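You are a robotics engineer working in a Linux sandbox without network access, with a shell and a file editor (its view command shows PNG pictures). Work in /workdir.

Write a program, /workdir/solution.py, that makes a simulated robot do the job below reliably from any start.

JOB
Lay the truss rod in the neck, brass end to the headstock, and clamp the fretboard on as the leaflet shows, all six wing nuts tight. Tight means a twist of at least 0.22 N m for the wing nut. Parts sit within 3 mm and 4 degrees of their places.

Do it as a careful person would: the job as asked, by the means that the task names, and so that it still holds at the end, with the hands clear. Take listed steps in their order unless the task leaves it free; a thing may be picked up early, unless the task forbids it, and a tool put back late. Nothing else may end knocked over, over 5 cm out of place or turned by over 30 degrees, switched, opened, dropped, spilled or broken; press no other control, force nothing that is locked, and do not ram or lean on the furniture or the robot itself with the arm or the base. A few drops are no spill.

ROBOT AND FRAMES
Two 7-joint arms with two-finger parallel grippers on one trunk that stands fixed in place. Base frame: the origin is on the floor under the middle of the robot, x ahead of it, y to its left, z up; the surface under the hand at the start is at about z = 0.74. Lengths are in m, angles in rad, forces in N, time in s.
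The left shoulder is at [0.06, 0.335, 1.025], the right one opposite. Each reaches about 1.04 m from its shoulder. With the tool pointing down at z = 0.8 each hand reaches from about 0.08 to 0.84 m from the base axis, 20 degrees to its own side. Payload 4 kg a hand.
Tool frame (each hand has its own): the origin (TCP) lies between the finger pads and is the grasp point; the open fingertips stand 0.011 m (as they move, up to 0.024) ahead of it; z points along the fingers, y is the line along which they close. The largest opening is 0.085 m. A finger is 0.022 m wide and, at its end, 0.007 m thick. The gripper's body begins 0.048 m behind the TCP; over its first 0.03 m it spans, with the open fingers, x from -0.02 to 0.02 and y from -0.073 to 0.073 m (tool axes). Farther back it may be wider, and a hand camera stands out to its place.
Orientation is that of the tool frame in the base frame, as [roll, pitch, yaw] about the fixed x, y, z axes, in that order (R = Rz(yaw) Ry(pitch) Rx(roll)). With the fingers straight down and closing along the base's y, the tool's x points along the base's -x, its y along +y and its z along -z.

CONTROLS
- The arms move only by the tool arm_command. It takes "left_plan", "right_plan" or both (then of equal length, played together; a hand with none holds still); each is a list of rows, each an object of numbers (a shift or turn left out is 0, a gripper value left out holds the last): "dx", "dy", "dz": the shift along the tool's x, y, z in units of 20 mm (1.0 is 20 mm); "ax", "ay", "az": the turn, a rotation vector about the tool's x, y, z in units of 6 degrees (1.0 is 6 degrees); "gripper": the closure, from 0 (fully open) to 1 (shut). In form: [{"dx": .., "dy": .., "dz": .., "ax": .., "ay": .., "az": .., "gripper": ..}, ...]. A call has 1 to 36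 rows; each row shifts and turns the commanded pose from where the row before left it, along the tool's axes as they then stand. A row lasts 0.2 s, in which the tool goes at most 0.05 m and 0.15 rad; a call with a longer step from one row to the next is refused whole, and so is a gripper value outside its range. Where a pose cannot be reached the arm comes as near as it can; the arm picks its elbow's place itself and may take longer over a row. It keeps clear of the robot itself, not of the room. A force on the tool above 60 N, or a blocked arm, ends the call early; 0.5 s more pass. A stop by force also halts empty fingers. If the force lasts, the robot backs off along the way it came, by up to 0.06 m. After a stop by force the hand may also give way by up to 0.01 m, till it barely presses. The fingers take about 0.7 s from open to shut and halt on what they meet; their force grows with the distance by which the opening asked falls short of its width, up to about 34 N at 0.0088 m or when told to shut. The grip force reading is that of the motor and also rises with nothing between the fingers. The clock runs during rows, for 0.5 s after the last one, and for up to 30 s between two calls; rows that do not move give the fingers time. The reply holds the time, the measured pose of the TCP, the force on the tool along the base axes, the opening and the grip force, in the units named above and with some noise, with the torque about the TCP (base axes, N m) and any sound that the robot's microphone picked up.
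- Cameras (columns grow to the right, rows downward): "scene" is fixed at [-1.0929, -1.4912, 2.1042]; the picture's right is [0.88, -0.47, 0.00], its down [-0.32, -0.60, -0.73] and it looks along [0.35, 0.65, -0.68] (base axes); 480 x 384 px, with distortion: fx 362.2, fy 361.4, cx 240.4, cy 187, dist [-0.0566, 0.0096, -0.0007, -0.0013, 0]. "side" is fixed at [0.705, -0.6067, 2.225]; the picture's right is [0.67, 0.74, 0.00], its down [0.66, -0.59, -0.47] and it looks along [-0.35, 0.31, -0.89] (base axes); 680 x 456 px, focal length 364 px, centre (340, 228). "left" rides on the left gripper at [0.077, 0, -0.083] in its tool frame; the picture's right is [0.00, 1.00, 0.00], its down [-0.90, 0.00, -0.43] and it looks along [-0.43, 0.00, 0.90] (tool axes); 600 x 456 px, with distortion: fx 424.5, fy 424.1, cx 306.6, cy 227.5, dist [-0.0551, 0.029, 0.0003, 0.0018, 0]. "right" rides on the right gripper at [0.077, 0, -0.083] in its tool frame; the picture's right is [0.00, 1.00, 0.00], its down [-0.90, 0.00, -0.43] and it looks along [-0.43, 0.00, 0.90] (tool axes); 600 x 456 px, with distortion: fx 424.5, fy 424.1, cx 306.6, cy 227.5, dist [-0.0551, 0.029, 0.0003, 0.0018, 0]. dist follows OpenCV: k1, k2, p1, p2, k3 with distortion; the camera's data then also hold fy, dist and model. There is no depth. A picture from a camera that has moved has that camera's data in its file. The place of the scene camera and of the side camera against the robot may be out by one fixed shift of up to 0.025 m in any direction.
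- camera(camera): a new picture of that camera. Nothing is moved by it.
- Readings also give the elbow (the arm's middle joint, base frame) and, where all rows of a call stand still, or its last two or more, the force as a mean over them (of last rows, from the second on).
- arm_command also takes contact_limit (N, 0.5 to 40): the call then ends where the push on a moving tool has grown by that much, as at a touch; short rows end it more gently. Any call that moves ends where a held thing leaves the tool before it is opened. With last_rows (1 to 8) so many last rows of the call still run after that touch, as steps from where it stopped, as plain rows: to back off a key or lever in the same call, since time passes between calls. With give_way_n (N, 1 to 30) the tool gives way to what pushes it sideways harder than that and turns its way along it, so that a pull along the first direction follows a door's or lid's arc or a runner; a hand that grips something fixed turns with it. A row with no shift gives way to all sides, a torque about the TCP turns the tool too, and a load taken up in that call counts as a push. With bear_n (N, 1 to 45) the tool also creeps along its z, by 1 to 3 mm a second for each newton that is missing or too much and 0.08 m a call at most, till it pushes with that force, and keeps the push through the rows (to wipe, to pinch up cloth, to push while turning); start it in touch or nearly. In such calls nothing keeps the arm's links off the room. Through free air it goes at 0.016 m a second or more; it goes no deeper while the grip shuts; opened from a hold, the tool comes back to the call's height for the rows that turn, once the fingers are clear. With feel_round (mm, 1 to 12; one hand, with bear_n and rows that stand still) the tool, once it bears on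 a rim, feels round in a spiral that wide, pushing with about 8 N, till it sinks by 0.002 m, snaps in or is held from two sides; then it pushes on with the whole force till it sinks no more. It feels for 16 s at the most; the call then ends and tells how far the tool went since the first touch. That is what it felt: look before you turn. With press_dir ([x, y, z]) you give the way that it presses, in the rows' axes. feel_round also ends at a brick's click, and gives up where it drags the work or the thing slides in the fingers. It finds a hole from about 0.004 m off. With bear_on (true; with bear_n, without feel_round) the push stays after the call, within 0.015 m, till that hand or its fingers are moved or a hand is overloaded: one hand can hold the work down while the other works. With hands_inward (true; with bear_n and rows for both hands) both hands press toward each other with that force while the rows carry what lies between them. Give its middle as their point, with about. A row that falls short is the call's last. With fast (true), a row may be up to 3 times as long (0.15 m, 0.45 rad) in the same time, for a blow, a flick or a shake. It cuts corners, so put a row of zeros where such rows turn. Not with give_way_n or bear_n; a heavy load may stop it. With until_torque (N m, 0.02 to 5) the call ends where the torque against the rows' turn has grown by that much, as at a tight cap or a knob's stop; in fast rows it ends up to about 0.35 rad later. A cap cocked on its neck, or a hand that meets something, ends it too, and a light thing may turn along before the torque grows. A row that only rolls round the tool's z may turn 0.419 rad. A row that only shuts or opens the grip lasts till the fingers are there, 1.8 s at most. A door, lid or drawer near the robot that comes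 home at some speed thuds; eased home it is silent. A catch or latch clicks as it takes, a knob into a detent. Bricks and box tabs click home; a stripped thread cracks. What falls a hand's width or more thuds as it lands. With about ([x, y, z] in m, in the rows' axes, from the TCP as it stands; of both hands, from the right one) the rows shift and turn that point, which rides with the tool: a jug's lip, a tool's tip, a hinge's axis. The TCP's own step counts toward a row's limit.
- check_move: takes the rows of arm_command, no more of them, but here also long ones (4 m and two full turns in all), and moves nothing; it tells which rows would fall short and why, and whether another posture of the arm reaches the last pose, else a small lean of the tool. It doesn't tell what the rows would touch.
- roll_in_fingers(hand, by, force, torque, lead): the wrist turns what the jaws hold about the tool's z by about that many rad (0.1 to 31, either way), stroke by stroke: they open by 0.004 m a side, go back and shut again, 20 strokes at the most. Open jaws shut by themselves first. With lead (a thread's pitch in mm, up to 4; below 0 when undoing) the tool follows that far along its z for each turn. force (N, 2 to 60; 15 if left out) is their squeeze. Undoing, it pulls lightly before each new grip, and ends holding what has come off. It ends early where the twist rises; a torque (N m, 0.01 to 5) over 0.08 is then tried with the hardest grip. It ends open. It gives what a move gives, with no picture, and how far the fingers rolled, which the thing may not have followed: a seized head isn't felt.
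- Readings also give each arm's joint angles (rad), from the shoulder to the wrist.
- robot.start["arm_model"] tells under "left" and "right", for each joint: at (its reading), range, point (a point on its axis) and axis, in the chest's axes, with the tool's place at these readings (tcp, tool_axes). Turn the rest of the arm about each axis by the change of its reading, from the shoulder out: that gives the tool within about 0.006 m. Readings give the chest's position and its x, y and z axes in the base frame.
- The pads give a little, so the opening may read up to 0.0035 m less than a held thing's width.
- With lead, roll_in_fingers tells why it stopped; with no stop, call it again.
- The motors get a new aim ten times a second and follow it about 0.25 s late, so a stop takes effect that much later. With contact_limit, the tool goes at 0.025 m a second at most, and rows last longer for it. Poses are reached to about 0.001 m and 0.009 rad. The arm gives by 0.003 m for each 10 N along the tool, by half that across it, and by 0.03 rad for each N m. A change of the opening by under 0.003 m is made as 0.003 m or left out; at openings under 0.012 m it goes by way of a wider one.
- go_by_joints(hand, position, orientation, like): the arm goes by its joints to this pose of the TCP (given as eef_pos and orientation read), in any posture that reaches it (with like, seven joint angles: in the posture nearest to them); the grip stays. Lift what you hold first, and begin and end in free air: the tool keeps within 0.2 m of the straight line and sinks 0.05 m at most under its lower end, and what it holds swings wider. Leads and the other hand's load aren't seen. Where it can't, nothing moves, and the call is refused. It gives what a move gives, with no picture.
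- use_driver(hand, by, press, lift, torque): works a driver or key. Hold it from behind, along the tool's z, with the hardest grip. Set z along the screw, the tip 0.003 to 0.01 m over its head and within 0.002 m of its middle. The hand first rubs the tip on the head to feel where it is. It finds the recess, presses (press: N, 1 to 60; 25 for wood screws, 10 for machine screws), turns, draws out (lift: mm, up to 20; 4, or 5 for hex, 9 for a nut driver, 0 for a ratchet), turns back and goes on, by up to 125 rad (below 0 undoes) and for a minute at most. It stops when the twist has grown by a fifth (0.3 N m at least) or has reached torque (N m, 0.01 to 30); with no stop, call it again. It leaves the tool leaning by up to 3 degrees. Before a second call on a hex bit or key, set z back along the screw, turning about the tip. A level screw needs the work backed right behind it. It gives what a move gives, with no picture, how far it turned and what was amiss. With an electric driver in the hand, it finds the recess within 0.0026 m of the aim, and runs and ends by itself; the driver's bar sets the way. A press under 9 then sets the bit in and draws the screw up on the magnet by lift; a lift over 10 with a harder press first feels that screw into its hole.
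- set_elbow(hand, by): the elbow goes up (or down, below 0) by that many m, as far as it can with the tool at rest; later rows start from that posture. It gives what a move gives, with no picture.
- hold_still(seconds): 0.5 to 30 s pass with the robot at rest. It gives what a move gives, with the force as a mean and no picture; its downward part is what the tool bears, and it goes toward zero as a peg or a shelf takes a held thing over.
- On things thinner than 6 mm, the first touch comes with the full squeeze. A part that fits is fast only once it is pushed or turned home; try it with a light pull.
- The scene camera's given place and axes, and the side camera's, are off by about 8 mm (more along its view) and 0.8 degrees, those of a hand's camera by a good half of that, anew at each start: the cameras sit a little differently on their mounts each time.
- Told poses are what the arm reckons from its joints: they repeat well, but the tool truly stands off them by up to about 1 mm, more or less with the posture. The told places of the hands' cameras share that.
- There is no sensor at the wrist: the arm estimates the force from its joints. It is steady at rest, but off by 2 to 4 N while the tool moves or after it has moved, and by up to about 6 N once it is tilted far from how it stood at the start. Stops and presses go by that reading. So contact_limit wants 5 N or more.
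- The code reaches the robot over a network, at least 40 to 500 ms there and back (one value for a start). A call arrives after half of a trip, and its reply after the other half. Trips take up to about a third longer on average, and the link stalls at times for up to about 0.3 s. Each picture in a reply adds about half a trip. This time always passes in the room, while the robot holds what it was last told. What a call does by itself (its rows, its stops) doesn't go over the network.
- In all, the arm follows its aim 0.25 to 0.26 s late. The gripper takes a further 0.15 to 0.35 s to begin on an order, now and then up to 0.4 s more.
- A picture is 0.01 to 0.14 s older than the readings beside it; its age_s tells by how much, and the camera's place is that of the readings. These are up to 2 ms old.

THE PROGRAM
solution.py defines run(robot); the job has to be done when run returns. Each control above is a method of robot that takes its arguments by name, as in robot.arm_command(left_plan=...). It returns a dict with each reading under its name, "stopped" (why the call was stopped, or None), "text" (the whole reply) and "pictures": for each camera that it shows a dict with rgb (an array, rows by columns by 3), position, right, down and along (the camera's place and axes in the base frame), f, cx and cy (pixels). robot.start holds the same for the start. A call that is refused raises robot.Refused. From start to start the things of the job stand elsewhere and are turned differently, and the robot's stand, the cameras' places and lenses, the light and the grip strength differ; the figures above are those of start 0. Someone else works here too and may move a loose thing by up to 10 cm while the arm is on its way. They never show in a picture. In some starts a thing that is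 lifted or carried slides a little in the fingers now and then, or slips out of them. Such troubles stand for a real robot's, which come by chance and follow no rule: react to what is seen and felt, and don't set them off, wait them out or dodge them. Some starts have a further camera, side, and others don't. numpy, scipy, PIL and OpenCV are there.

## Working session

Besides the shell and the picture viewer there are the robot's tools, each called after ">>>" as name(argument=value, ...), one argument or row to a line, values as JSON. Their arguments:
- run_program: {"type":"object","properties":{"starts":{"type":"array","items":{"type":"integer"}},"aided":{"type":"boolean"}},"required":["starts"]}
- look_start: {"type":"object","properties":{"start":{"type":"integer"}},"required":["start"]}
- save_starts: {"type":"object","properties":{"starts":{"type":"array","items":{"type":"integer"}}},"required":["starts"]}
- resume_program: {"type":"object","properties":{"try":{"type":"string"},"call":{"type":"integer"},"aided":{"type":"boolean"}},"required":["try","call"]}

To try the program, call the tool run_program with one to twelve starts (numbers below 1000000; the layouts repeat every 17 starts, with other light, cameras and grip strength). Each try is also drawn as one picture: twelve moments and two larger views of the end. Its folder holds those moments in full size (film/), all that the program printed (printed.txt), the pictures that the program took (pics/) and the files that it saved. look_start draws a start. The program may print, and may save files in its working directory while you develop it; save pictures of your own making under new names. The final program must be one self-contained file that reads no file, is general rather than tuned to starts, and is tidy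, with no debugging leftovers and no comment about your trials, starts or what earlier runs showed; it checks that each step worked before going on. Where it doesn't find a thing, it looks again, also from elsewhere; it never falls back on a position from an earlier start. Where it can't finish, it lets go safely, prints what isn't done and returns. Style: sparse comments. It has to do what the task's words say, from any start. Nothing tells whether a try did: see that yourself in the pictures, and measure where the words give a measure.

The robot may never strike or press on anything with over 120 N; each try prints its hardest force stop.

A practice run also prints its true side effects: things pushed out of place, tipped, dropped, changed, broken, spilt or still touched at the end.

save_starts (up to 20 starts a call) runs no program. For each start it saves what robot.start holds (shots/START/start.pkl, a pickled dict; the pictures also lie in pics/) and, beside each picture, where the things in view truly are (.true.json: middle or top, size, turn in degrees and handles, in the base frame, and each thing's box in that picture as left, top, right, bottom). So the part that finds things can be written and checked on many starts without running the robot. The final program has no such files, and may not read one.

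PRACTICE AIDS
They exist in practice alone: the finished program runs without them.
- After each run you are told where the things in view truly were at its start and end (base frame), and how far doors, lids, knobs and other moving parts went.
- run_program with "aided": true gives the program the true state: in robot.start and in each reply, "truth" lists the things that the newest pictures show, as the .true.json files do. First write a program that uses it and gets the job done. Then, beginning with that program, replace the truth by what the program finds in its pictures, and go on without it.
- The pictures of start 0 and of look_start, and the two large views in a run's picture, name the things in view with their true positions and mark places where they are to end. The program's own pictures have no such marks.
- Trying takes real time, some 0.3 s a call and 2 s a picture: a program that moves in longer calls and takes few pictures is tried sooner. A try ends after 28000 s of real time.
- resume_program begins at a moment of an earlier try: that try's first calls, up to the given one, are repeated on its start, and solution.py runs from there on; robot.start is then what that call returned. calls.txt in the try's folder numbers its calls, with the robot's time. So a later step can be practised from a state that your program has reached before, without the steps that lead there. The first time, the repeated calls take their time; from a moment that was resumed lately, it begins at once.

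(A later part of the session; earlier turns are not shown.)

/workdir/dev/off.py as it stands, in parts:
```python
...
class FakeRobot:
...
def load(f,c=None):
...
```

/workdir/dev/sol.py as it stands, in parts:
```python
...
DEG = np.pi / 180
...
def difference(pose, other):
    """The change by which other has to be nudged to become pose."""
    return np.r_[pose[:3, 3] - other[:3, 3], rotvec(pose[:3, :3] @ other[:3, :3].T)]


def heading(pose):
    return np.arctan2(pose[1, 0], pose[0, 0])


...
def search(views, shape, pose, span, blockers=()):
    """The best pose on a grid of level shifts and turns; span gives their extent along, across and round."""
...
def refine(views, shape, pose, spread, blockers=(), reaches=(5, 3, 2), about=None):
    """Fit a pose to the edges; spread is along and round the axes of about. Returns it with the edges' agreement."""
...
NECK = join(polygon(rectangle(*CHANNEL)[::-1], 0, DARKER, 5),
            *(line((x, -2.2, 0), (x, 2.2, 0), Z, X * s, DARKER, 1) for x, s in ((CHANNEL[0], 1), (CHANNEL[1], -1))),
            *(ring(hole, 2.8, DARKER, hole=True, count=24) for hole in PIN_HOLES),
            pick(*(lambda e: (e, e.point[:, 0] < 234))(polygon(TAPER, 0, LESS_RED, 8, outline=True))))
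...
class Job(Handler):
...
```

```bash
cd /workdir && cat src/g_handle.py src/h_job.py; cat dev/build.py dev/rec.py
```

```text
# ---------------------------------------------------------------- taking and setting down

Grip = namedtuple("Grip", "cost pinch pose in_hand opening")
Plan = namedtuple("Plan", "cost arm grip hover goal")
HOVER = 45.0


def lined_up(in_hand, pinch):
    """How a thing lies in the hand once the jaws have centred it and turned it into line."""
    axis = in_hand[:3, :3] @ pinch.axis
    axes = swing(axis, Y * np.sign(axis[1])) @ in_hand[:3, :3]
    return frame(carry(in_hand, pinch.point) * (1, 0, 1) - axes @ pinch.point, axes)


def grips(thing, pinches):
    """Ways to take a thing. With a skew or a roll the jaws turn it into line as they close."""
    part = thing.part
    for pinch in pinches:
        point, axis = carry(thing.pose, pinch.point), thing.pose[:3, :3] @ pinch.axis
        if abs(axis[2]) > 0.6:
            continue
        for flip, lean, roll in itertools.product((1, -1), part.leans, part.rolls):
            y = flip * unit(axis * (1, 1, 0))
            axes = rot(np.cross(y, Z) * roll) @ rot(y * lean) @ np.c_[np.cross(Z, y), y, -Z]
            low = -np.sign(axes[2, 0]) * 11
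            pad = np.array([low * min(1, abs(lean) / (65 * DEG)), 0, fingertip(pinch.width)])
            for (rank, depth), skew in itertools.product(enumerate(pinch.depths), part.skews):
                place = point - axes @ pad - Z * (depth + axes[2, 0] * (low - pad[0]))
                turned = frame(point, rot(Z * skew)) @ frame(place - point, axes)
                cost = pinch.cost + 0.4 * rank + abs(lean) + 3 * abs(skew) + 4 * abs(roll) + 2 * abs(axis[2])
                opening = (pinch.width + 22 * abs(np.sin(skew))) / np.cos(skew) + part.spare
                yield Grip(cost, pinch, turned, lined_up(inv(frame(place, axes)) @ thing.pose, pinch), min(opening, OPEN))


def tilt_of(pose):
    return angle_between(pose[:3, 2], Z)


class Handler(Cell):
    def plan(self, thing, goals, pinches=None, arms=None, lean=63 * DEG):
        """The easiest grip that takes a thing from where it lies to one of the goals."""
        around, with_it = Obstacles(self.boxes([thing])), Obstacles(self.boxes([thing]) + thing.boxes)
        options = [(grip.cost + arm.strain(grip.pose), arm, grip) for grip in grips(thing, pinches or thing.part.pinches)
                   if min(angle_between(goal[:3, :3] @ grip.in_hand[2, :3], -Z) for goal in goals[:2]) < lean
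                   for arm in arms or self.arms if arm.reaches(grip.pose)]
        plans = []
        for cost, arm, grip in sorted(options, key=lambda option: option[0]):
            if len(plans) > 10 or plans and cost > min(plan.cost for plan in plans):
                break
            wide, shut = hand_clouds(round(grip.opening)), hand_clouds(round(grip.pinch.width))
            if around.gap(shut, grip.pose, 1) < 0.9 or with_it.gap(wide, grip.pose, 1) < 0.9:
                continue
            ways = [way for way in (-grip.pose[:3, 2] * HOVER, Z * HOVER) if arm.reaches(shifted(grip.pose, way), 0.6)
                    and all(with_it.gap(wide, shifted(grip.pose, way * k / 8), 2) > min(0.9 * k, 1.9) for k in range(1, 9))]
            ends = [(arm.strain(tool) + lean_of(tool) + 0.1 * norm(goal[:3, 3] - goals[0][:3, 3]) / 100, tool, goal)
                    for goal in goals for tool in [goal @ inv(grip.in_hand)]
                    if ways and arm.reaches(tool) and arm.reaches(shifted(tool, Z * HOVER))]
            for more, tool, goal in sorted(ends, key=lambda end: end[0])[:12]:
                if around.gap(hand_clouds(round(grip.pinch.width + 7)), tool, 1) > 0.9:
                    tight = sum(6 - around.gap(wide, shifted(pose, Z * 5), 6) for pose in (grip.pose, tool))
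                    plans.append(Plan(cost + more + 0.15 * tight, arm, grip, shifted(grip.pose, ways[0]), goal))
                    break
        return min(plans, key=lambda plan: plan.cost, default=None)

    def locate(self, thing):
        """Look at a thing from near by."""
        part, point = thing.part, thing.middle
        arm, others = self.nearest(point), self.boxes([thing])
        if part is NUT:
            views = self.inspect(arm, point, 175, (0, 0.6), [thing])
            pose, score = fit_nut(views, point, self.level, self.leaflet)
            pose, share = refine(views, NUT_EDGES, pose, (1, 1, 1, 0.1, 0.1, 0.1), reaches=(3, 2, 2))
            pose = self.rested(pose)
            share *= score > 15
        else:
            views = self.inspect(arm, point, 400 if part.long else 190, (0.1,), [thing])
            pose, share = fit_flat(views, part, thing.pose, (6, 6, 2 * DEG), self.leaflet)
        if share < 0.4:
            raise Trouble(f"the {part.name} is not where it was")
        thing.pose = pose

    def rested(self, pose):
        """A nut's pose with the small errors taken out that it can't have if it stands or lies on a level face."""
        middle, axis = carry(pose, Z * 10), pose[:3, 2]
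        axes = pose[:3, :3]
        if tilt_of(pose) < 12 * DEG:
            axes = swing(axis, Z) @ axes
        elif abs(axis[2]) < 0.12:
            axes = swing(axis, axis * (1, 1, 0)) @ axes
        pose = frame(middle - 10 * axes[:, 2], axes)
        low = carry(pose, NUT_POINTS)[:, 2].min() - 0.2
        floor = min((self.level, self.level + 9), key=lambda z: abs(z - low))
        return shifted(pose, Z * 0.7 * (floor - low)) if abs(floor - low) < 2.5 else pose

    def take(self, thing, plan):
        arm, grip, part = plan.arm, plan.grip, thing.part
        self.clear_for(arm)
        self.travel(arm, plan.hover, grip.opening)
        view = arm.look()
        pose, share = refine([view], part.edges, thing.pose, (1, 1, 0.3, 0, 0, 0.02), reaches=(6, 3, 2), about=frame(thing.middle))
        if share < 0.35:
            raise Trouble(f"the {part.name} has moved")
        target, thing.pose = pose @ inv(thing.pose) @ grip.pose, pose
        near = shifted(target, (plan.hover - grip.pose)[:3, 3] * 0.2)
        if arm.play(arm.route([near], step=15) + arm.line(near, target, step=4), contact_limit=14):
            arm.move(plan.hover)
            raise Trouble(f"the fingers met something on their way to the {part.name}")
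        arm.jaws(0)
        if not grip.pinch.width - 5 < arm.opening < grip.pinch.width + 4:
            width = arm.opening
            arm.jaws(grip.opening)
            arm.move(plan.hover)
            raise Trouble(f"the jaws closed to {width:.0f} mm on the {part.name}")
        arm.load, arm.in_hand = thing, lined_up(inv(arm.tool) @ target @ grip.in_hand, grip.pinch)
        arm.move(shifted(arm.aim, Z * HOVER), step=15)

    def let_go(self, arm):
        arm.jaws(min(arm.opening + 9, OPEN))
        arm.load = None
        arm.move(shifted(arm.aim, Z * HOVER), step=20)

    def set_down(self, arm, goal):
        tool = goal @ inv(arm.in_hand)
        self.travel(arm, shifted(tool, Z * 30))
        arm.move(shifted(tool, Z * 6), step=12)
        arm.feel(-Z * 7.5)
        self.let_go(arm)

    def free_spots(self, thing, room, count=3):
        """Clear places on the bench between the robot and the jig."""
        middle = carry(self.jig, (0, 0, 0))
        spots = np.array([(x, y, self.level) for x in np.arange(middle[0] - 220, middle[0] - 110, 20) for y in range(-300, 301, 25)])
        gaps = Obstacles(self.boxes([thing])[1:]).distances(spots + Z * 5).min(0)
        cost = np.abs(spots[:, 1]) / 150 + np.abs(spots[:, 0] - 390) / 150 + 3 * np.maximum(1 - gaps / room, 0)
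        chosen = []
        for spot in spots[np.argsort(cost)]:
            if all(norm(spot - other) > 70 for other in chosen):
                chosen.append(spot)
        return chosen[:count]

    def stand_up(self, nut):
        """Set a nut upright in front of the jig, or lay it there so that this can be done next."""
        spots, yaws = self.free_spots(nut, 90), np.arange(0, 360, 30) * DEG
        upright = [flat(*spot, yaw) for spot in spots for yaw in yaws]
        plan = self.plan(nut, upright)
        for yaw in () if plan else self.right.bearing(spots[0]) + np.array([0, 180, 30, 210, -30, 150]) * DEG:
            lying = flat(*spots[0], yaw) @ frame(Y * 10 + Z * 8.5, rot(X * np.pi / 2))
            plan = self.plan(nut, [lying, lying @ flat(0, 0, 0, np.pi)])
            if plan:
                break
        if not plan:
            raise Trouble("a wing nut can't be taken where it lies")
        self.take(nut, plan)
        self.set_down(plan.arm, plan.goal)


# ---------------------------------------------------------------- the job

def ramped(start, end, count):
    """Poses from start to end, without start."""
    return [nudged(start, difference(end, start) * (k + 1) / count) for k in range(count)]


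class Job(Handler):
    def on_neck(self, x, y, z, pitch=0.0, yaw=0.0):
        return self.jig @ frame((x, y, z), rot(Z * yaw) @ rot(Y * pitch))

    def fetch(self, thing, goals, height, drop=1.5):
        """Take a thing and hold it at that height over the goal that suits best. The fingers stop short by drop."""
        self.locate(thing)
        plan = self.plan(thing, [shifted(goal, Z * drop) for goal in goals])
        if not plan:
            raise Trouble(f"the {thing.part.name} can't be taken where it lies")
        self.take(thing, plan)
        goal = shifted(plan.goal, -Z * drop)
        self.travel(plan.arm, shifted(goal, Z * height) @ inv(plan.arm.in_hand))
        return plan.arm, goal

    def measure(self, arm, views):
        """Find how a load lies in the hand, which has stood still for these pictures and takes one more."""
        thing, views = arm.load, views + [arm.look()]
        hand = [box.placed(arm.tool) for box in finger_boxes(arm.opening)[::4]] + [box.placed(self.jig) for box in STUD_BOXES]
        about = frame((arm.tool @ frame(Z * (fingertip(arm.opening) - 4)))[:3, 3], thing.pose[:3, :3])
        pose = search(views, thing.part.edges, thing.pose, (10, 0, 0), hand)
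        pose, share = refine(views, thing.part.edges, pose, (3, 0.3, 1, 0.003, 0.02, 0.004), hand, about=about)
        if share < 0.35:
            raise Trouble(f"the {thing.part.name} is not seen in the hand")
        thing.pose, arm.in_hand = pose, inv(arm.tool) @ pose

    def watch(self, arm):
        """Measure a long load, with the other hand looking at the end on its side."""
        spot = carry(arm.load.pose, X * 190 * np.sign(-arm.side * arm.load.pose[1, 0]))
        self.measure(arm, self.inspect(self.arms[arm is self.left], spot, 170, (0.75, 0), [arm.load]))

    def seat(self, arm, goal, entry):
        """Lower a load onto its pins or into its hole, which it meets at the height entry over its goal."""
        thing, tool = arm.load, goal @ inv(arm.in_hand)
        arm.move(shifted(tool, Z * (entry + 3)), step=5)
        if thing.part.long:
            arm.square_up(shifted(tool, Z * (entry + 3)))
        arm.feel(-Z * (entry + 5))
        for width in (2, 3, 4):
            print('   seat: off by', (inv(goal) @ thing.pose)[:3, 3], rotvec(inv(goal) @ thing.pose) / DEG, arm.force)
            if arm.tool[2, 3] - tool[2, 3] < 0.25 * entry:
                break
            arm.feel_round(width)
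        print('   seated: off by', (inv(goal) @ thing.pose)[:3, 3], arm.force)
        if arm.tool[2, 3] - tool[2, 3] > 0.25 * entry:
            raise Trouble(f"the {thing.part.name} does not go down")
        self.let_go(arm)
        thing.pose, thing.fitted = goal, True

    def lay_rod(self, rod):
        arm, goal = self.fetch(rod, [self.on_neck(np.mean(CHANNEL[:2]), 0, 0)], 24, 7)
        self.watch(arm)

        def tool(x, z, pitch):
            return self.on_neck(CHANNEL[0] + x, 0, z, -pitch * DEG) @ frame((212.5, 0, 9)) @ inv(arm.in_hand)

        arm.move(tool(5, 3, 1.5), step=5)
        arm.square_up(tool(5, 3, 1.5))
        along, across = self.jig[:3, :2].T
        arm.slide([across * y - Z * z for y, z in ((0, 2), (0, 4), (1, 5), (0, 5), (-1, 5), (-1, 6), (0, 6), (0, 7))])
        arm.slide([-along * x for x in (2, 4, 5, 6)])
        arm.play([shifted(tool(-0.5, -4, pitch), across * y)
                  for pitch, y in zip(np.linspace(1.4, 0.2, 12), itertools.cycle((0, 0.8, 0, -0.8)))], contact_limit=10)
        arm.feel(-Z * 2.5)
        self.let_go(arm)
        rod.pose, rod.fitted = goal, True

    def set_pin(self, pin, hole):
        goals = [self.on_neck(*(hole + Z * PIN_TOP), yaw=yaw * DEG) for yaw in range(0, 360, 15)]
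        self.seat(*self.fetch(pin, goals, 22), 30 - PIN_TOP)

    def lay_board(self, thing, turns, under, top, miss=np.zeros(6)):
        """The fretboard or the caul, over the pins."""
        arm, goal = self.fetch(thing, [self.on_neck(0, 0, top, yaw=turn) for turn in turns], PIN_TOP - under + 8)
        self.watch(arm)
        self.seat(arm, nudged(goal, miss), PIN_TOP - under)

    def lay_bar(self, bar, x):
        arm, goal = self.fetch(bar, [self.on_neck(x, 0, BAR_TOP, yaw=turn * DEG) for turn in (90, -90)], 36)
        self.measure(arm, [])
        self.seat(arm, goal, STUD_TOP - BAR_TOP + 12)

    def start_nut(self, nut, stud):
        """Stand a nut up, put it on a stud and give it its first turn."""
        for _ in range(4):
            self.locate(nut)
            if tilt_of(nut.pose) < 0.1:
                break
            self.stand_up(nut)
        top = carry(self.jig, stud)
        arm = self.nearest(top)
        plan = self.plan(nut, [self.on_neck(*stud, yaw=yaw * DEG) for yaw in range(0, 360, 30)], [BY_HUB], [arm], DEG)
        if not plan:
            raise Trouble("a wing nut can't be taken by its hub")
        self.take(nut, plan)
        axes = hand_axes(arm.bearing(top) + 2.55)
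        tool = frame(top - axes @ arm.in_hand[:3, 3], axes)
        self.travel(arm, shifted(tool, Z * 15))
        arm.move(shifted(tool, Z * 3), step=5)
        arm.feel(-Z * 9, 8)
        print('   nut on stud', nut.pose[:3, 3] - top, arm.force)
        if nut.pose[2, 3] - top[2] > -2:
            arm.feel_round(2)
            print('   felt round', nut.pose[:3, 3] - top, arm.force)
        arm.spin(5.1, nut.pose[:3, 3], bear_n=6)
        height = nut.pose[2, 3]
        print('   turned', nut.pose[:3, 3] - top, arm.force)
        arm.slide([Z * z for z in (1, 2, 3, 4, 4)])
        print('   pulled', nut.pose[:3, 3] - top, arm.force)
        if nut.pose[2, 3] > height + 2:
            raise Trouble("a wing nut does not take the thread")
        arm.slide([-Z * 2.5] * 2)
        arm.jaws(52)
        arm.load, nut.fitted = None, True
        nut.pose = flat(*top[:2], top[2] - LEAD_IN - PITCH * 5.1 / (2 * np.pi), heading(nut.pose))
        arm.move(shifted(arm.aim, Z * 20))

    def turn_nut(self, nut, angle, **options):
        """Turn a nut on its stud by its wing tips."""
        arm = self.nearest(nut.middle)
        self.clear_for(arm)
        bearing = arm.bearing(nut.middle)
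        tool = frame(carry(nut.pose, Z * (6 + fingertip(39))), hand_axes(bearing + np.pi / 2 + wrap(heading(nut.pose) - bearing, np.pi)))
        self.travel(arm, shifted(tool, Z * 25), 52)
        arm.move(tool, step=8)
        stopped = arm.roll(angle, **options)
        print(self.report)
        nut.pose = flat(*nut.pose[:2, 3], nut.pose[2, 3] - PITCH * angle / (2 * np.pi), heading(arm.tool) + np.pi / 2)
        arm.look()
        arm.move(shifted(arm.aim, Z * 25))
import glob,sys,base64,pickle
s=''.join(open(f).read() for f in sorted(glob.glob('/workdir/src/*.py')))
open('/workdir/dev/sol.py','w').write(s)
if len(sys.argv)>1:
    if sys.argv[1]!='final':
        s+='\n\nSTATE=None\n'
        for a in sys.argv[1:]:
            if a.endswith('.pkl'):
                b=open(a,'rb').read(); s+='STATE=%r\n'%base64.b64encode(b); print('resume at call',pickle.loads(b)['calls'])
            elif '=' in a: s+=a+'\n'
            else: s+=open('/workdir/dev/'+a).read()
    open('/workdir/solution.py','w').write(s)
import pickle,base64,time as _time
np.set_printoptions(precision=2,suppress=True,linewidth=200)
def dump(name,views,**kw):
    pickle.dump(dict(views=[dict({k:x for k,x in v.__dict__.items() if k not in('arm','rgb')},png=cv2.imencode('.png',v.rgb)[1],arm=v.arm.name) for v in views],
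      arms={v.arm.name:dict(base=v.arm.base,mount=v.arm.mount,bench_colour=v.arm.bench_colour) for v in views},**kw),open(name+'.pkl','wb'))
CALLS=[0]; CELL=[None]; PICS=[]
_call,_look,_init=Cell.call,Arm.look,Cell.__init__
def _count(self,control,**a):
    CALLS[0]+=1; r=_call(self,control,**a)
    if r: print('   [%d] stopped: %s'%(CALLS[0],str(r)[:150]))
    return r
def _seen(self):
    CALLS[0]+=1; v=_look(self); v.call=CALLS[0]
    dump('v%04d'%CALLS[0],[v],jig=self.cell.jig,things=[(t.part.name,t.pose,t.fitted) for t in self.cell.things],loads={a.name:(a.load.part.name,a.in_hand,a.tool,a.opening) for a in self.cell.arms if a.load})
    return v
Cell.call,Arm.look=_count,_seen
PARTS={p.name:p for p in globals().values() if isinstance(p,Part)} if False else None
def _parts(): return {p.name:p for p in list(globals().values()) if isinstance(p,Part)}
def _enc(x):
    if isinstance(x,Box): return ('#box',x.half,x.pose)
    if isinstance(x,Thing): return ('#thing',dict(x.__dict__,part=x.part.name))
    if isinstance(x,list): return [_enc(y) for y in x]
    return x
def _dec(x):
    if isinstance(x,list): return [_dec(y) for y in x]
    if isinstance(x,tuple) and len(x) and isinstance(x[0],str):
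        if x[0]=='#box': return Box(-x[1],x[1],x[2])
        if x[0]=='#thing':
            t=Thing(_parts()[x[1]['part']],None); t.__dict__.update(dict(x[1],part=t.part)); return t
    return x
def checkpoint(c,name):
    c.call('hold_still',seconds=0.5)
    d=dict(cell={k:_enc(v) for k,v in c.__dict__.items() if k not in('robot','readings','left','right','arms','report')},calls=CALLS[0],
      arms={a.name:dict({k:v for k,v in a.__dict__.items() if k not in('cell','load')},load=c.things.index(a.load) if a.load else None) for a in c.arms})
    pickle.dump(d,open('ck_%s.pkl'%name,'wb')); print('== checkpoint',name,'call',CALLS[0],'t=%.0f'%c.readings['t'])
def restore(cls,robot):
    d=pickle.loads(base64.b64decode(STATE)); c=cls.__new__(cls); c.robot=robot; c.readings=dict(robot.start); c.report=''
    c.__dict__.update({k:_dec(v) for k,v in d['cell'].items()}); CALLS[0]=d['calls']
    for n,a in d['arms'].items():
        arm=Arm.__new__(Arm); arm.moves=3; arm.__dict__.update(a); arm.cell=c; arm.load=None if a['load'] is None else c.things[a['load']]; setattr(c,n,arm)
    c.arms=(c.left,c.right); return c
def truth(c,word):
    return [(np.round(np.array(t['centre'])*1000).tolist(),t['yaw'],t['tilt'],t['foot_top_z']) for t in c.readings.get('truth',[]) if word in t['name']]
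def desc(p): return '%s yaw %.1f tilt %.1f'%(p[:3,3],heading(p)/DEG,tilt_of(p)/DEG)
_take=Handler.take
def _take2(self,thing,plan):
    g=plan.grip; tg=plan.goal@inv(g.in_hand)
    print('  [%d] take %s %s %s: width %.0f open %.0f lean %.0f twist %.1f stretch %.0f cost %.1f -> goal lean %.0f twist %.1f'%(CALLS[0],thing.part.name,desc(thing.pose),plan.arm.name,g.pinch.width,g.opening,lean_of(g.pose)/DEG,plan.arm.twist(g.pose),plan.arm.stretch(g.pose),plan.cost,lean_of(tg)/DEG,plan.arm.twist(tg)),flush=True)
    _take(self,thing,plan); print('     got width %.1f'%plan.arm.opening)
Handler.take=_take2
VERBOSE=globals().get('VERBOSE',0)
_play=Arm.play
def _play2(self,poses,closures=None,**o):
    r=_play(self,poses,closures,**o)
    if r=='the arm fell short' or VERBOSE>0:
        print('   [%d] %s rows %d %s -> %s lean %.0f miss %s joints %s elbow %s F %s'%(CALLS[0],self.name,len(poses),o,self.tool[:3,3],lean_of(self.tool)/DEG,difference(self.tool,poses[-1])*[1,1,1,57,57,57],self.reading('joint angles'),self.reading('elbow'),self.force))
        if r=='the arm fell short': print('      ',self.cell.report[:400].split('\n')[0])
    return r
Arm.play=_play2
_measure=Job.measure
def _measure2(self,arm,*a,**k):
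    b=arm.in_hand.copy(); r=_measure(self,arm,*a,**k); d=inv(b)@arm.in_hand
    print('  [%d] measured %s: change in its own axes %s mm %s deg'%(CALLS[0],arm.load.part.name,d[:3,3],rotvec(d)/DEG)); return r
Job.measure=_measure2
```

```bash
cd /workdir && cat dev/off.py dev/t20.py dev/vs.py dev/t21.py; for i in 4 5 6 7 8; do echo "--- m$i"; cat dev/m$i.py; done
```

```text
import sys,pickle,glob,json,time; sys.path.insert(0,'/workdir/dev')
from sol import *
import sol
np.set_printoptions(precision=2,suppress=True,linewidth=200)
class FakeRobot:
    def __init__(s): s.start=pickle.load(open('/workdir/shots/0/start.pkl','rb'))
def load(f,c=None):
    d=pickle.load(open(f,'rb'))
    if c is None:
        c=Cell(FakeRobot())
        for n,a in d['arms'].items(): getattr(c,n).__dict__.update(a)
    vs=[]
    for v in d['views']:
        w=View.__new__(View); w.__dict__.update(v); w.rgb=cv2.imdecode(v['png'],1); w.arm=getattr(c,v['arm']); vs.append(w)
    return c,vs,d
def draw(view,items,scale=1,crop=None):
    """items: (shape,pose[,colour])"""
    im=cv2.resize(view.rgb[...,::-1].copy(),None,fx=scale,fy=scale,interpolation=cv2.INTER_CUBIC)
    for it in items:
        for t in traces([view],it[0],it[1],2):
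            for uv,a in zip(t.uv,t.agreement(it[1])):
                p=(uv+.5)*scale-.5
                cv2.circle(im,(int(p[0]*16),int(p[1]*16)),12,(0,255,0) if a>.5 else (255,0,255),-1,cv2.LINE_AA,4)
    if crop is not None:
        p,h=crop; u,v=np.int32(view.project(np.array([p]))[0]*scale); h=int(h*scale)
        im=cv2.copyMakeBorder(im,h,h,h,h,0); u=int(np.clip(u,0,600*scale)); v=int(np.clip(v,0,456*scale)); im=im[v:v+2*h,u:u+2*h]
    return im
def sheet(ims,out,cols):
    h=max(i.shape[0] for i in ims); w=max(i.shape[1] for i in ims)
    M=np.zeros(((len(ims)+cols-1)//cols*h,min(cols,len(ims))*w,3),np.uint8)
    for k,i in enumerate(ims):
        r,c=divmod(k,cols); M[r*h:r*h+i.shape[0],c*w:c*w+i.shape[1]]=i
    cv2.imwrite('/workdir/view/'+out,M)
def groups(views,shape,pose,key,reach=4):
    G={}
    for t in traces(views,shape,pose,reach):
        m=t.misses(pose); P=carry(pose,t.points); 
        e=t.edges; out=np.where((((t.view.camera[:3,3]-P)@pose[:3,:3]*e.face).sum(1)>0)[:,None],e.beyond,e.face)
        g=((t.view.project(carry(pose,t.points+out*.1))-t.uv)*t.across).sum(1)*10
        for k in range(len(m)):
            if t.weight[k]>.5 and g[k]>.5*424/norm(P[k]-t.view.camera[:3,3]): G.setdefault(key(pick(e,k)),[]).append(-m[k]/g[k])
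    return {k:(round(float(np.median(v)),2),len(v)) for k,v in sorted(G.items(),key=str) if len(v)>2}
def ortho(view,pose,x0,x1,y0,y1,s,grid=10):
    xs,ys=np.meshgrid(np.arange(x0,x1,1/s),np.arange(y1,y0,-1/s)); P=carry(pose,np.c_[xs.ravel(),ys.ravel(),0*xs.ravel()])
    uv=view.project(P).reshape(*xs.shape,2).astype(np.float32)
    im=cv2.remap(view.rgb,uv[...,0],uv[...,1],cv2.INTER_CUBIC)[...,::-1].copy()
    for x in range(-(-x0//grid)*grid,x1,grid):
        for y in range(-(-y0//grid)*grid,y1,grid): cv2.circle(im,(int((x-x0)*s),int((y1-y)*s)),2 if x==0 or y==0 else 1,(0,0,255),-1)
    return im
from off import *
import base64
def unpack(f):
    import sol
    src=open('/workdir/dev/rec.py').read()
    ns=dict(sol.__dict__); ns['STATE']=base64.b64encode(open(f,'rb').read())
    a=src.index('def _parts'); b=src.index('def truth')
    exec('import pickle,base64\nCALLS=[0]\n'+src[a:b],ns)
    return ns['restore'](sol.Job,FakeRobot())
if __name__=='__main__':
    c=unpack('runs/011_start5/ck_setup.pkl')
    rod=c.loose(ROD)[0]; print(rod.pose); print(c.leaflet[0].pose, c.jig)
    for t in c.things: print(t.part.name,t.pose[:3,3],heading(t.pose)/DEG)
    around=Obstacles(c.boxes([rod])); goal=c.on_neck(9.6,0,0)
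    for g in list(grips(rod,ROD.pinches))[:42]:
        if c.left.reaches(g.pose):
            print(g.pose[:3,3],g.pose[:3,2],g.pose[:3,0],[round(around.gap([cl],g.pose),1) for cl in hand_clouds(18)],around.gap(hand_clouds(13),goal@inv(g.in_hand)))
# usage: vs.py run out.png cols scale call[:x,y,z,half]...   (point in the jig frame)
import os; os.chdir('/workdir')
from off import *
run,out,cols,scale=sys.argv[1],sys.argv[2],int(sys.argv[3]),float(sys.argv[4])
run=glob.glob(f'runs/{run}*')[0] if not os.path.isdir(run) else run
items=sys.argv[5:] or [os.path.basename(f)[1:5] for f in sorted(glob.glob(run+'/v*.pkl'))]
ims=[]
P={p.name:p for p in sol.__dict__.values() if isinstance(p,Part)}
for it in items:
    mark=it.endswith('+'); it=it.rstrip('+')
    n,*crop=it.split(':'); c,vs,d=load(f'{run}/v{int(n):04d}.pkl')
    cr=None
    if crop:
        a=[float(x) for x in crop[0].split(',')]; cr=(carry(d['jig'],a[:3]),a[3])
    things=[(P[k].edges,p) for k,p,f in d['things']] if mark else []
    im=draw(vs[0],things,scale,cr).copy(); cv2.putText(im,n,(4,16),0,.55,(0,255,255),2); ims.append(im)
sheet(ims,out,cols); print(items)
import os; os.chdir('/workdir')
from off import *
for s in (0,1,5,8,9,14):
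    c,vs,d=load(f'data/cal{s}.pkl')
    j=d['jig'].copy(); j[2,3]=787.5; c.jig=j; t=time.time(); c.calibrate(vs); print(s,d['jig'][:3,3],c.jig[:3,3],heading(c.jig)/DEG,time.time()-t)
--- m4
def run(robot):
    c=restore(Job,robot)
    try:
        c.lay_board(c.loose(CAUL)[0],[0,np.pi],6,30); print(truth(c,'caul')); checkpoint(c,'caul')
        for bar,x in zip(c.loose(BAR),(-150,0,150)):
            c.lay_bar(bar,x)
        c.inspect(c.right,carry(c.jig,(0,0,50)),300,(0.6,))
        print(truth(c,'bar')); checkpoint(c,'bars')
    except Trouble as t: print('TROUBLE',t)
--- m5
def run(robot):
    c=restore(Job,robot); rng=np.random.default_rng(0)
    S=np.array([1,1,1,57.3,57.3,57.3])
    a=c.right; c.clear_for(a); p=np.array((545,-90,900.)); g=frame(p,hand_axes(0.0))
    c.travel(a,g)
    for mode in ('smooth','step3','step3+turn','step8+turn','slow'):
        out=[]
        for n in range(12):
            t=nudged(g,rng.normal(size=6)*[2,2,2,.01,.01,.01]); up=shifted(t,Z*12)
            if mode=='smooth': ps=[up,up]+[shifted(t,Z*h) for h in (8,4,2,1,0.5,0,0)]
            if mode=='step3': ps=[up,up]+[shifted(t,Z*h) for h in (8,3,3,0,0)]
            if mode=='step3+turn': ps=[up,up]+[nudged(t,np.r_[0,0,h,0,0,.03*(h>0)]) for h in (8,3,3,0,0)]
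            if mode=='step8+turn': ps=[up,up]+[nudged(t,np.r_[0,0,h,0,0,.03*(h>0)]) for h in (8,8,0,0,0)]
            if mode=='slow': ps=[up,up]+[shifted(t,Z*h) for h in (8,4,2,1,0.5,0,0)]
            a.play(ps,**(dict(contact_limit=10) if mode=='slow' else {})); out.append(difference(a.told,a.told_aim)*S)
        print(mode,np.std(out,0)); print('\n'.join(' '.join('%5.2f'%v for v in r) for r in np.array(out).T))
--- m6
def run(robot):
    c=restore(Job,robot); t0=_time.time()
    for nut,stud in zip([c.loose(NUT)[k] for k in (5,0)],STUDS):
        c.start_nut(nut,stud); c.turn_nut(nut,31); print([t for t in truth(c,'wing nut')+truth(c,'bar') if t[0][2]>800],desc(nut.pose),_time.time()-t0)
    checkpoint(c,'pair')
--- m7
def extra(c): return [l for l in c.report.split('\n')[1:] if not l.startswith(('left_','right_','chest')) and 'joints allow' not in l]
def run(robot):
    c=restore(Job,robot); a=c.right
    nuts=[t for t in c.things if t.part is NUT and t.fitted]
    def st(tag,look=False):
        if look: a.look()
        print(tag,CALLS[0],'t %.0f'%c.readings['t'],'z %.1f head %.1f aim %.1f'%(a.tool[2,3],heading(a.tool)/DEG,heading(a.aim)/DEG),'w %.1f'%a.opening,'Fz',a.force[2],'Tz',a.reading('ft_torque')[2],[e[:90] for e in extra(c)],[t for t in truth(c,'wing nut')+truth(c,'bar') if t[0][2]>800 and t[0][1]<0] if look else '')
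    def over(nut):
        bearing=a.bearing(nut.middle)
        tool=frame(carry(nut.pose,Z*(6+fingertip(39))),hand_axes(bearing+np.pi/2+wrap(heading(nut.pose)-bearing,np.pi)))
        c.travel(a,shifted(tool,Z*25),50); a.move(tool,step=8)
    def stroke(**o):
        a.jaws(0); r=a.spin(np.pi,**o); st('fwd'); a.jaws(50); a.spin(-np.pi); a.slide([-Z*.625]); return r
    for nut in nuts: nut.pose[2,3]=832.7
    over(nuts[0])
    for k in range(4): stroke()
    st('down',True); a.move(shifted(a.aim,Z*25))
    over(nuts[1])
    for k in range(5): stroke()
    st('down',True); checkpoint(c,'snug')
    for k in range(3):
        a.jaws(0)
        for j in range(8):
            a.spin(np.pi/8); st('step')
            if abs(wrap(heading(a.tool)-heading(a.aim)))>.05 or abs(a.reading('ft_torque')[2])>1.2: st('end',True); return
        a.jaws(50); st('open',True); a.spin(-np.pi)
--- m8
def run(robot):
    c=Job(robot); c.set_up(); checkpoint(c,'setup')
```

```bash
cd /workdir && ls runs | tail -14; ls runs/028_start16; cat runs/028_start16/printed.txt | tail -20; cat dev/truths.py; python3 dev/vs.py runs/028_start16 a.png 4 0.6
```

```text
025_start5
026_start5
027_start5
028_start10
028_start11
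028_start12
028_start13
028_start15
028_start16
028_start2
028_start3
028_start4
028_start6
028_start7
calls.txt
film
film.png
pics
printed.txt
solution.py
v0003.pkl
v0005.pkl
v0008.pkl
v0010.pkl
v0012.pkl
v0014.pkl
v0016.pkl
v0018.pkl
v0020.pkl
v0022.pkl
v0025.pkl
v0027.pkl
v0029.pkl
v0031.pkl
v0033.pkl
v0035.pkl
Traceback (most recent call last):
  File "solution.py", line 1525, in run
    c=Job(robot); c.set_up(); checkpoint(c,'setup')
                  ~~~~~~~~^^
  File "solution.py", line 1096, in set_up
    self.calibrate([view for arm in self.arms[::-1] for view in self.calibration_views(arm)])
    ~~~~~~~~~~~~~~^^^^^^^^^^^^^^^^^^^^^^^^^^^^^^^^^^^^^^^^^^^^^^^^^^^^^^^^^^^^^^^^^^^^^^^^^^^
  File "solution.py", line 1139, in calibrate
    raise Trouble("the neck is not seen clearly")
<run_path>.Trouble: the neck is not seen clearly
import json,glob,pickle,sys
for s in range(17):
    seen={}
    for f in glob.glob(f'shots/{s}/pics/*.true.json'):
        for t in json.load(open(f))['things']:
            seen[(t['name'],tuple(t['centre']))]=t
    st=pickle.load(open(f'shots/{s}/start.pkl','rb'))
    print('=== start',s, list(st['pictures']), st['left_eef_pos'], st['right_eef_pos'], st['chest position'])
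    for k,t in sorted(seen.items()):
        print('  ',t['name'].ljust(28),t['centre'],t['size'],t['yaw'],t['tilt'],t['foot_top_z'], {a:b for a,b in t.items() if a not in('name','centre','size','yaw','tilt','foot_top_z','box')} or '')
['0003', '0005', '0008', '0010', '0012', '0014', '0016', '0018', '0020', '0022', '0025', '0027', '0029', '0031', '0033', '0035']
```

View /workdir/view/a.png

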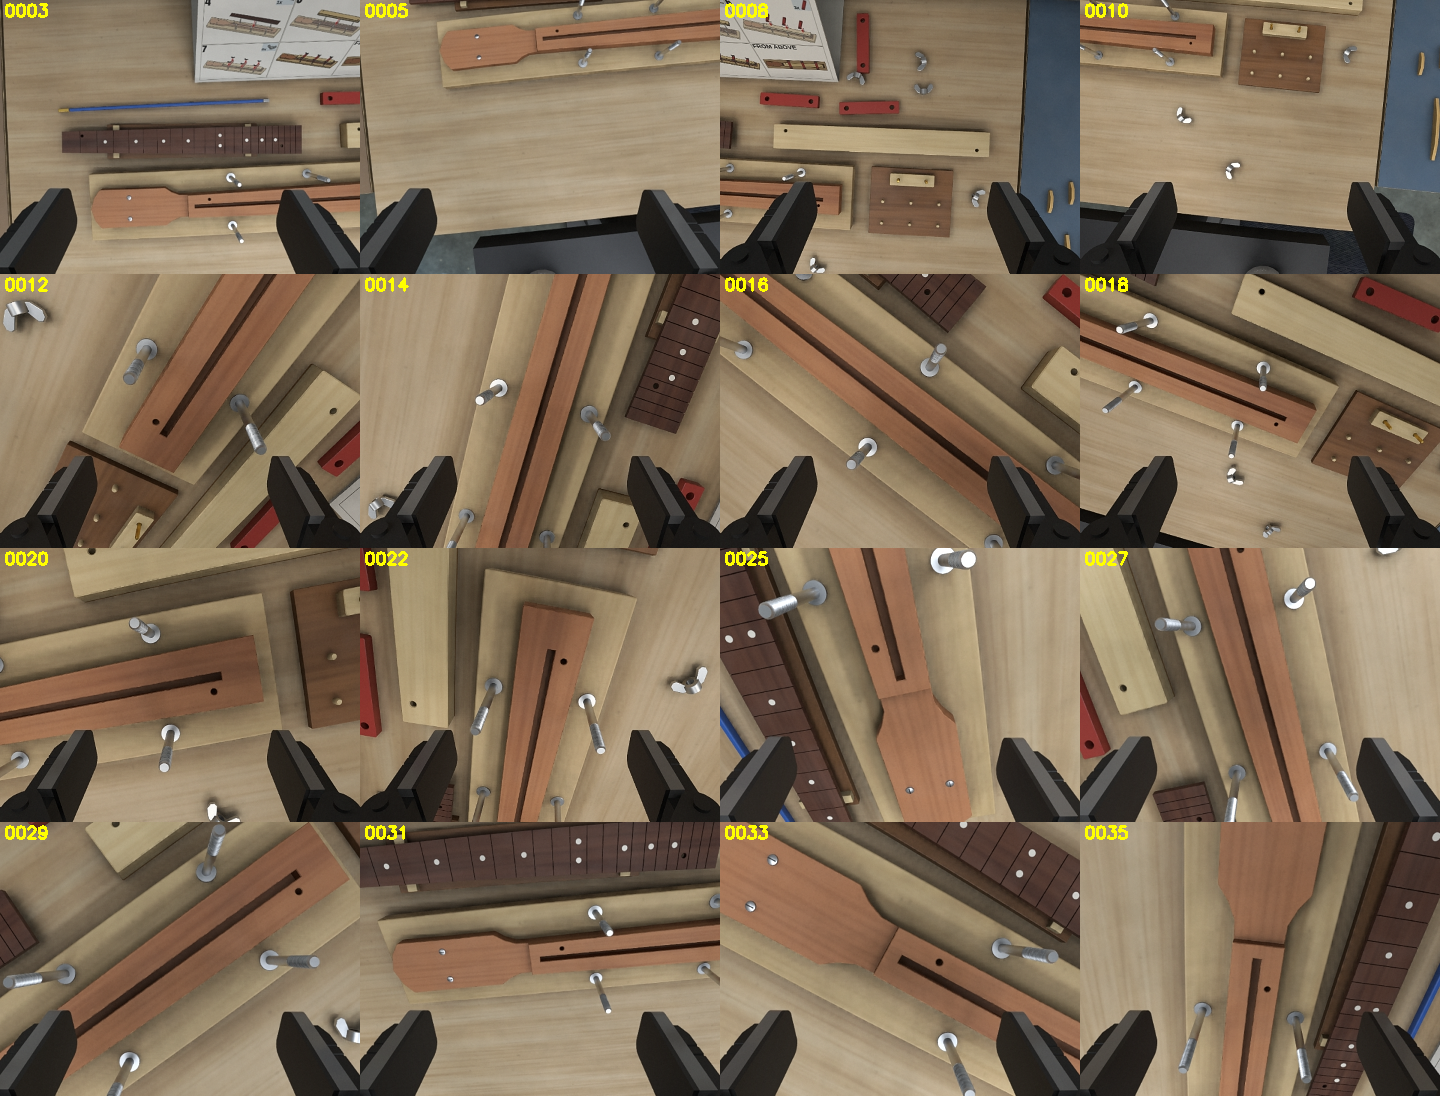

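```bash
cd /workdir && cat > dev/t22.py <<'E'
import os; os.chdir('/workdir')
from off import *
def views_of(run):
    fs=sorted(glob.glob(run+'/v*.pkl')); c=sol.Job(FakeRobot()); vs=[]
    for f in fs:
        _,v,d=load(f,c); vs+=v
        for n,a in d['arms'].items(): getattr(c,n).bench_colour=a['bench_colour']
    return c,vs,d
if __name__=='__main__':
  for run in sys.argv[1:]:
    c,vs,d=views_of(run); first=d['jig']; print(run,first[:3,3],heading(first)/DEG)
    for view in vs[4:16]:
        p=search([view], NECK, first, (24, 16, 1.5 * DEG))
        pose, share = refine([view], NECK, p, (5, 5, 5, 0.01, 0.01, 0.02))
        print(view.call,difference(p,first)*[1,1,1,57,57,57],difference(pose,first)*[1,1,1,57,57,57],round(share,2))
E
python3 dev/t22.py runs/028_start16 runs/028_start15; python3 dev/truths.py | grep -A3 -i "start 16" | cut -c1-200;  python3 dev/truths.py | grep -i "jig\|neck" | tail -3
```

```text
runs/028_start16 [558.   74.  787.5] 89.99999999999999
12 [ -2.4 -16.8   0.    0.    0.    0. ] [ -1.2  -20.63  -3.18   0.44   0.03   0.28] 1.0
14 [ -2.4  -14.4    0.     0.     0.     0.78] [ -1.12 -15.68  -6.01   0.14  -0.09   0.21] 1.0
16 [ 0.  -9.6  0.   0.   0.   0. ] [ -0.59 -11.14  -6.36  -0.04  -0.17   0.18] 0.98
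18 [  0.   -16.8    0.     0.     0.     0.58] [ -2.04 -19.23  -5.56   0.03  -0.25   0.27] 1.0
20 [  0.  -16.8   0.    0.    0.    0. ] [ -1.15 -18.02  -5.75  -0.04  -0.14   0.18] 1.0
22 [  0.  -19.2   0.    0.    0.    0. ] [ -1.01 -17.26  -5.33  -0.12  -0.09   0.25] 1.0
25 [ 2.4 21.6  0.   0.   0.   0. ] [ 0.58 19.51  5.42  0.13 -0.08 -0.59] 0.36
27 [ 4.8  24.    0.    0.    0.   -0.59] [ 4.41 23.83  6.57 -0.33 -0.12 -0.51] 0.07
29 [ 2.4 24.   0.   0.   0.   0. ] [ 3.62 26.08  8.19 -0.03 -0.11 -0.35] 0.09
31 [  0.   -14.4    0.     0.     0.    -0.59] [  2.13 -13.62   4.04   0.24   0.1   -0.55] 0.99
33 [-2.4 24.   0.   0.   0.   0. ] [-2.52 24.26  5.22  0.18 -0.02 -0.39] 0.32
35 [-7.2  -2.4   0.    0.    0.   -0.59] [-7.97  1.32  7.49  0.13 -0.06 -0.69] 0.36
runs/028_start15 [552.   10.  787.5] 88.5
12 [ 4.55 -9.72  0.    0.    0.    1.16] [  3.22 -10.21   0.63   0.02   0.01   1.71] 1.0
14 [ 2.4  -0.06  0.    0.    0.    0.82] [ 3.12 -0.91 -1.39 -0.12 -0.07  1.77] 1.0
16 [-2.65 -9.53  0.    0.    0.    1.23] [-1.1  -8.47 -1.64  0.07 -0.11  1.82] 0.23
18 [-2.46 -2.34  0.    0.    0.    1.16] [-2.32 -1.62  0.13  0.05 -0.    1.87] 1.0
20 [ 2.4  -0.06  0.    0.    0.    1.16] [ 0.18  0.78 -0.07  0.27  0.01  1.79] 1.0
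22 [9.79 6.95 0.   0.   0.   1.19] [ 7.7   6.45  0.72  0.12 -0.03  1.67] 0.09
25 [-0.06 -2.4   0.    0.    0.    1.19] [ 1.38  0.03 -5.68 -0.2   0.08  0.96] 1.0
27 [  1.83 -21.66   0.     0.     0.     1.43] [  3.55 -22.77  -5.03   0.03  -0.05   1.15] 1.0
29 [2.46 2.34 0.   0.   0.   1.16] [ 3.35 -4.9  -8.41  0.3  -0.05  1.14] 0.98
31 [ 4.67 -4.92  0.    0.    0.    1.19] [ 1.48 -3.23 -6.77 -0.15 -0.33  1.57] 1.0
33 [ 2.27 -4.86  0.    0.    0.    0.59] [ 3.06 -5.92 -7.89 -0.25 -0.09  1.21] 1.0
35 [ 4.74 -2.52  0.    0.    0.    1.19] [ 4.17 -6.47 -6.89 -0.25 -0.05  1.17] 1.0
=== start 16 ['scene', 'right', 'left', 'side'] [0.4498, 0.0959, 1.0659] [0.4714, -0.2715, 1.0352] [0.0001, -0.0, 1.0247]
   blue truss rod               [0.751, 0.33, 0.745] [0.425, 0.006, 0.009] -90.0 0 [0.74, 0.749] 
   brass locating pin           [0.6, -0.348, 0.766] [0.005, 0.005, 0.03] -90.0 0 [0.751, 0.781] 
   brass locating pin           [0.6, -0.292, 0.766] [0.005, 0.005, 0.03] -90.0 0 [0.751, 0.781] 
   neck clamping jig            [0.557, 0.04, 0.79] [0.68, 0.13, 0.101] -90.0 0 [0.74, 0.841] 
   neck clamping jig            [0.557, 0.09, 0.79] [0.68, 0.13, 0.101] -90.0 0 [0.74, 0.841] 
   neck clamping jig            [0.557, 0.14, 0.79] [0.68, 0.13, 0.101] -90.0 0 [0.74, 0.841] 
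```

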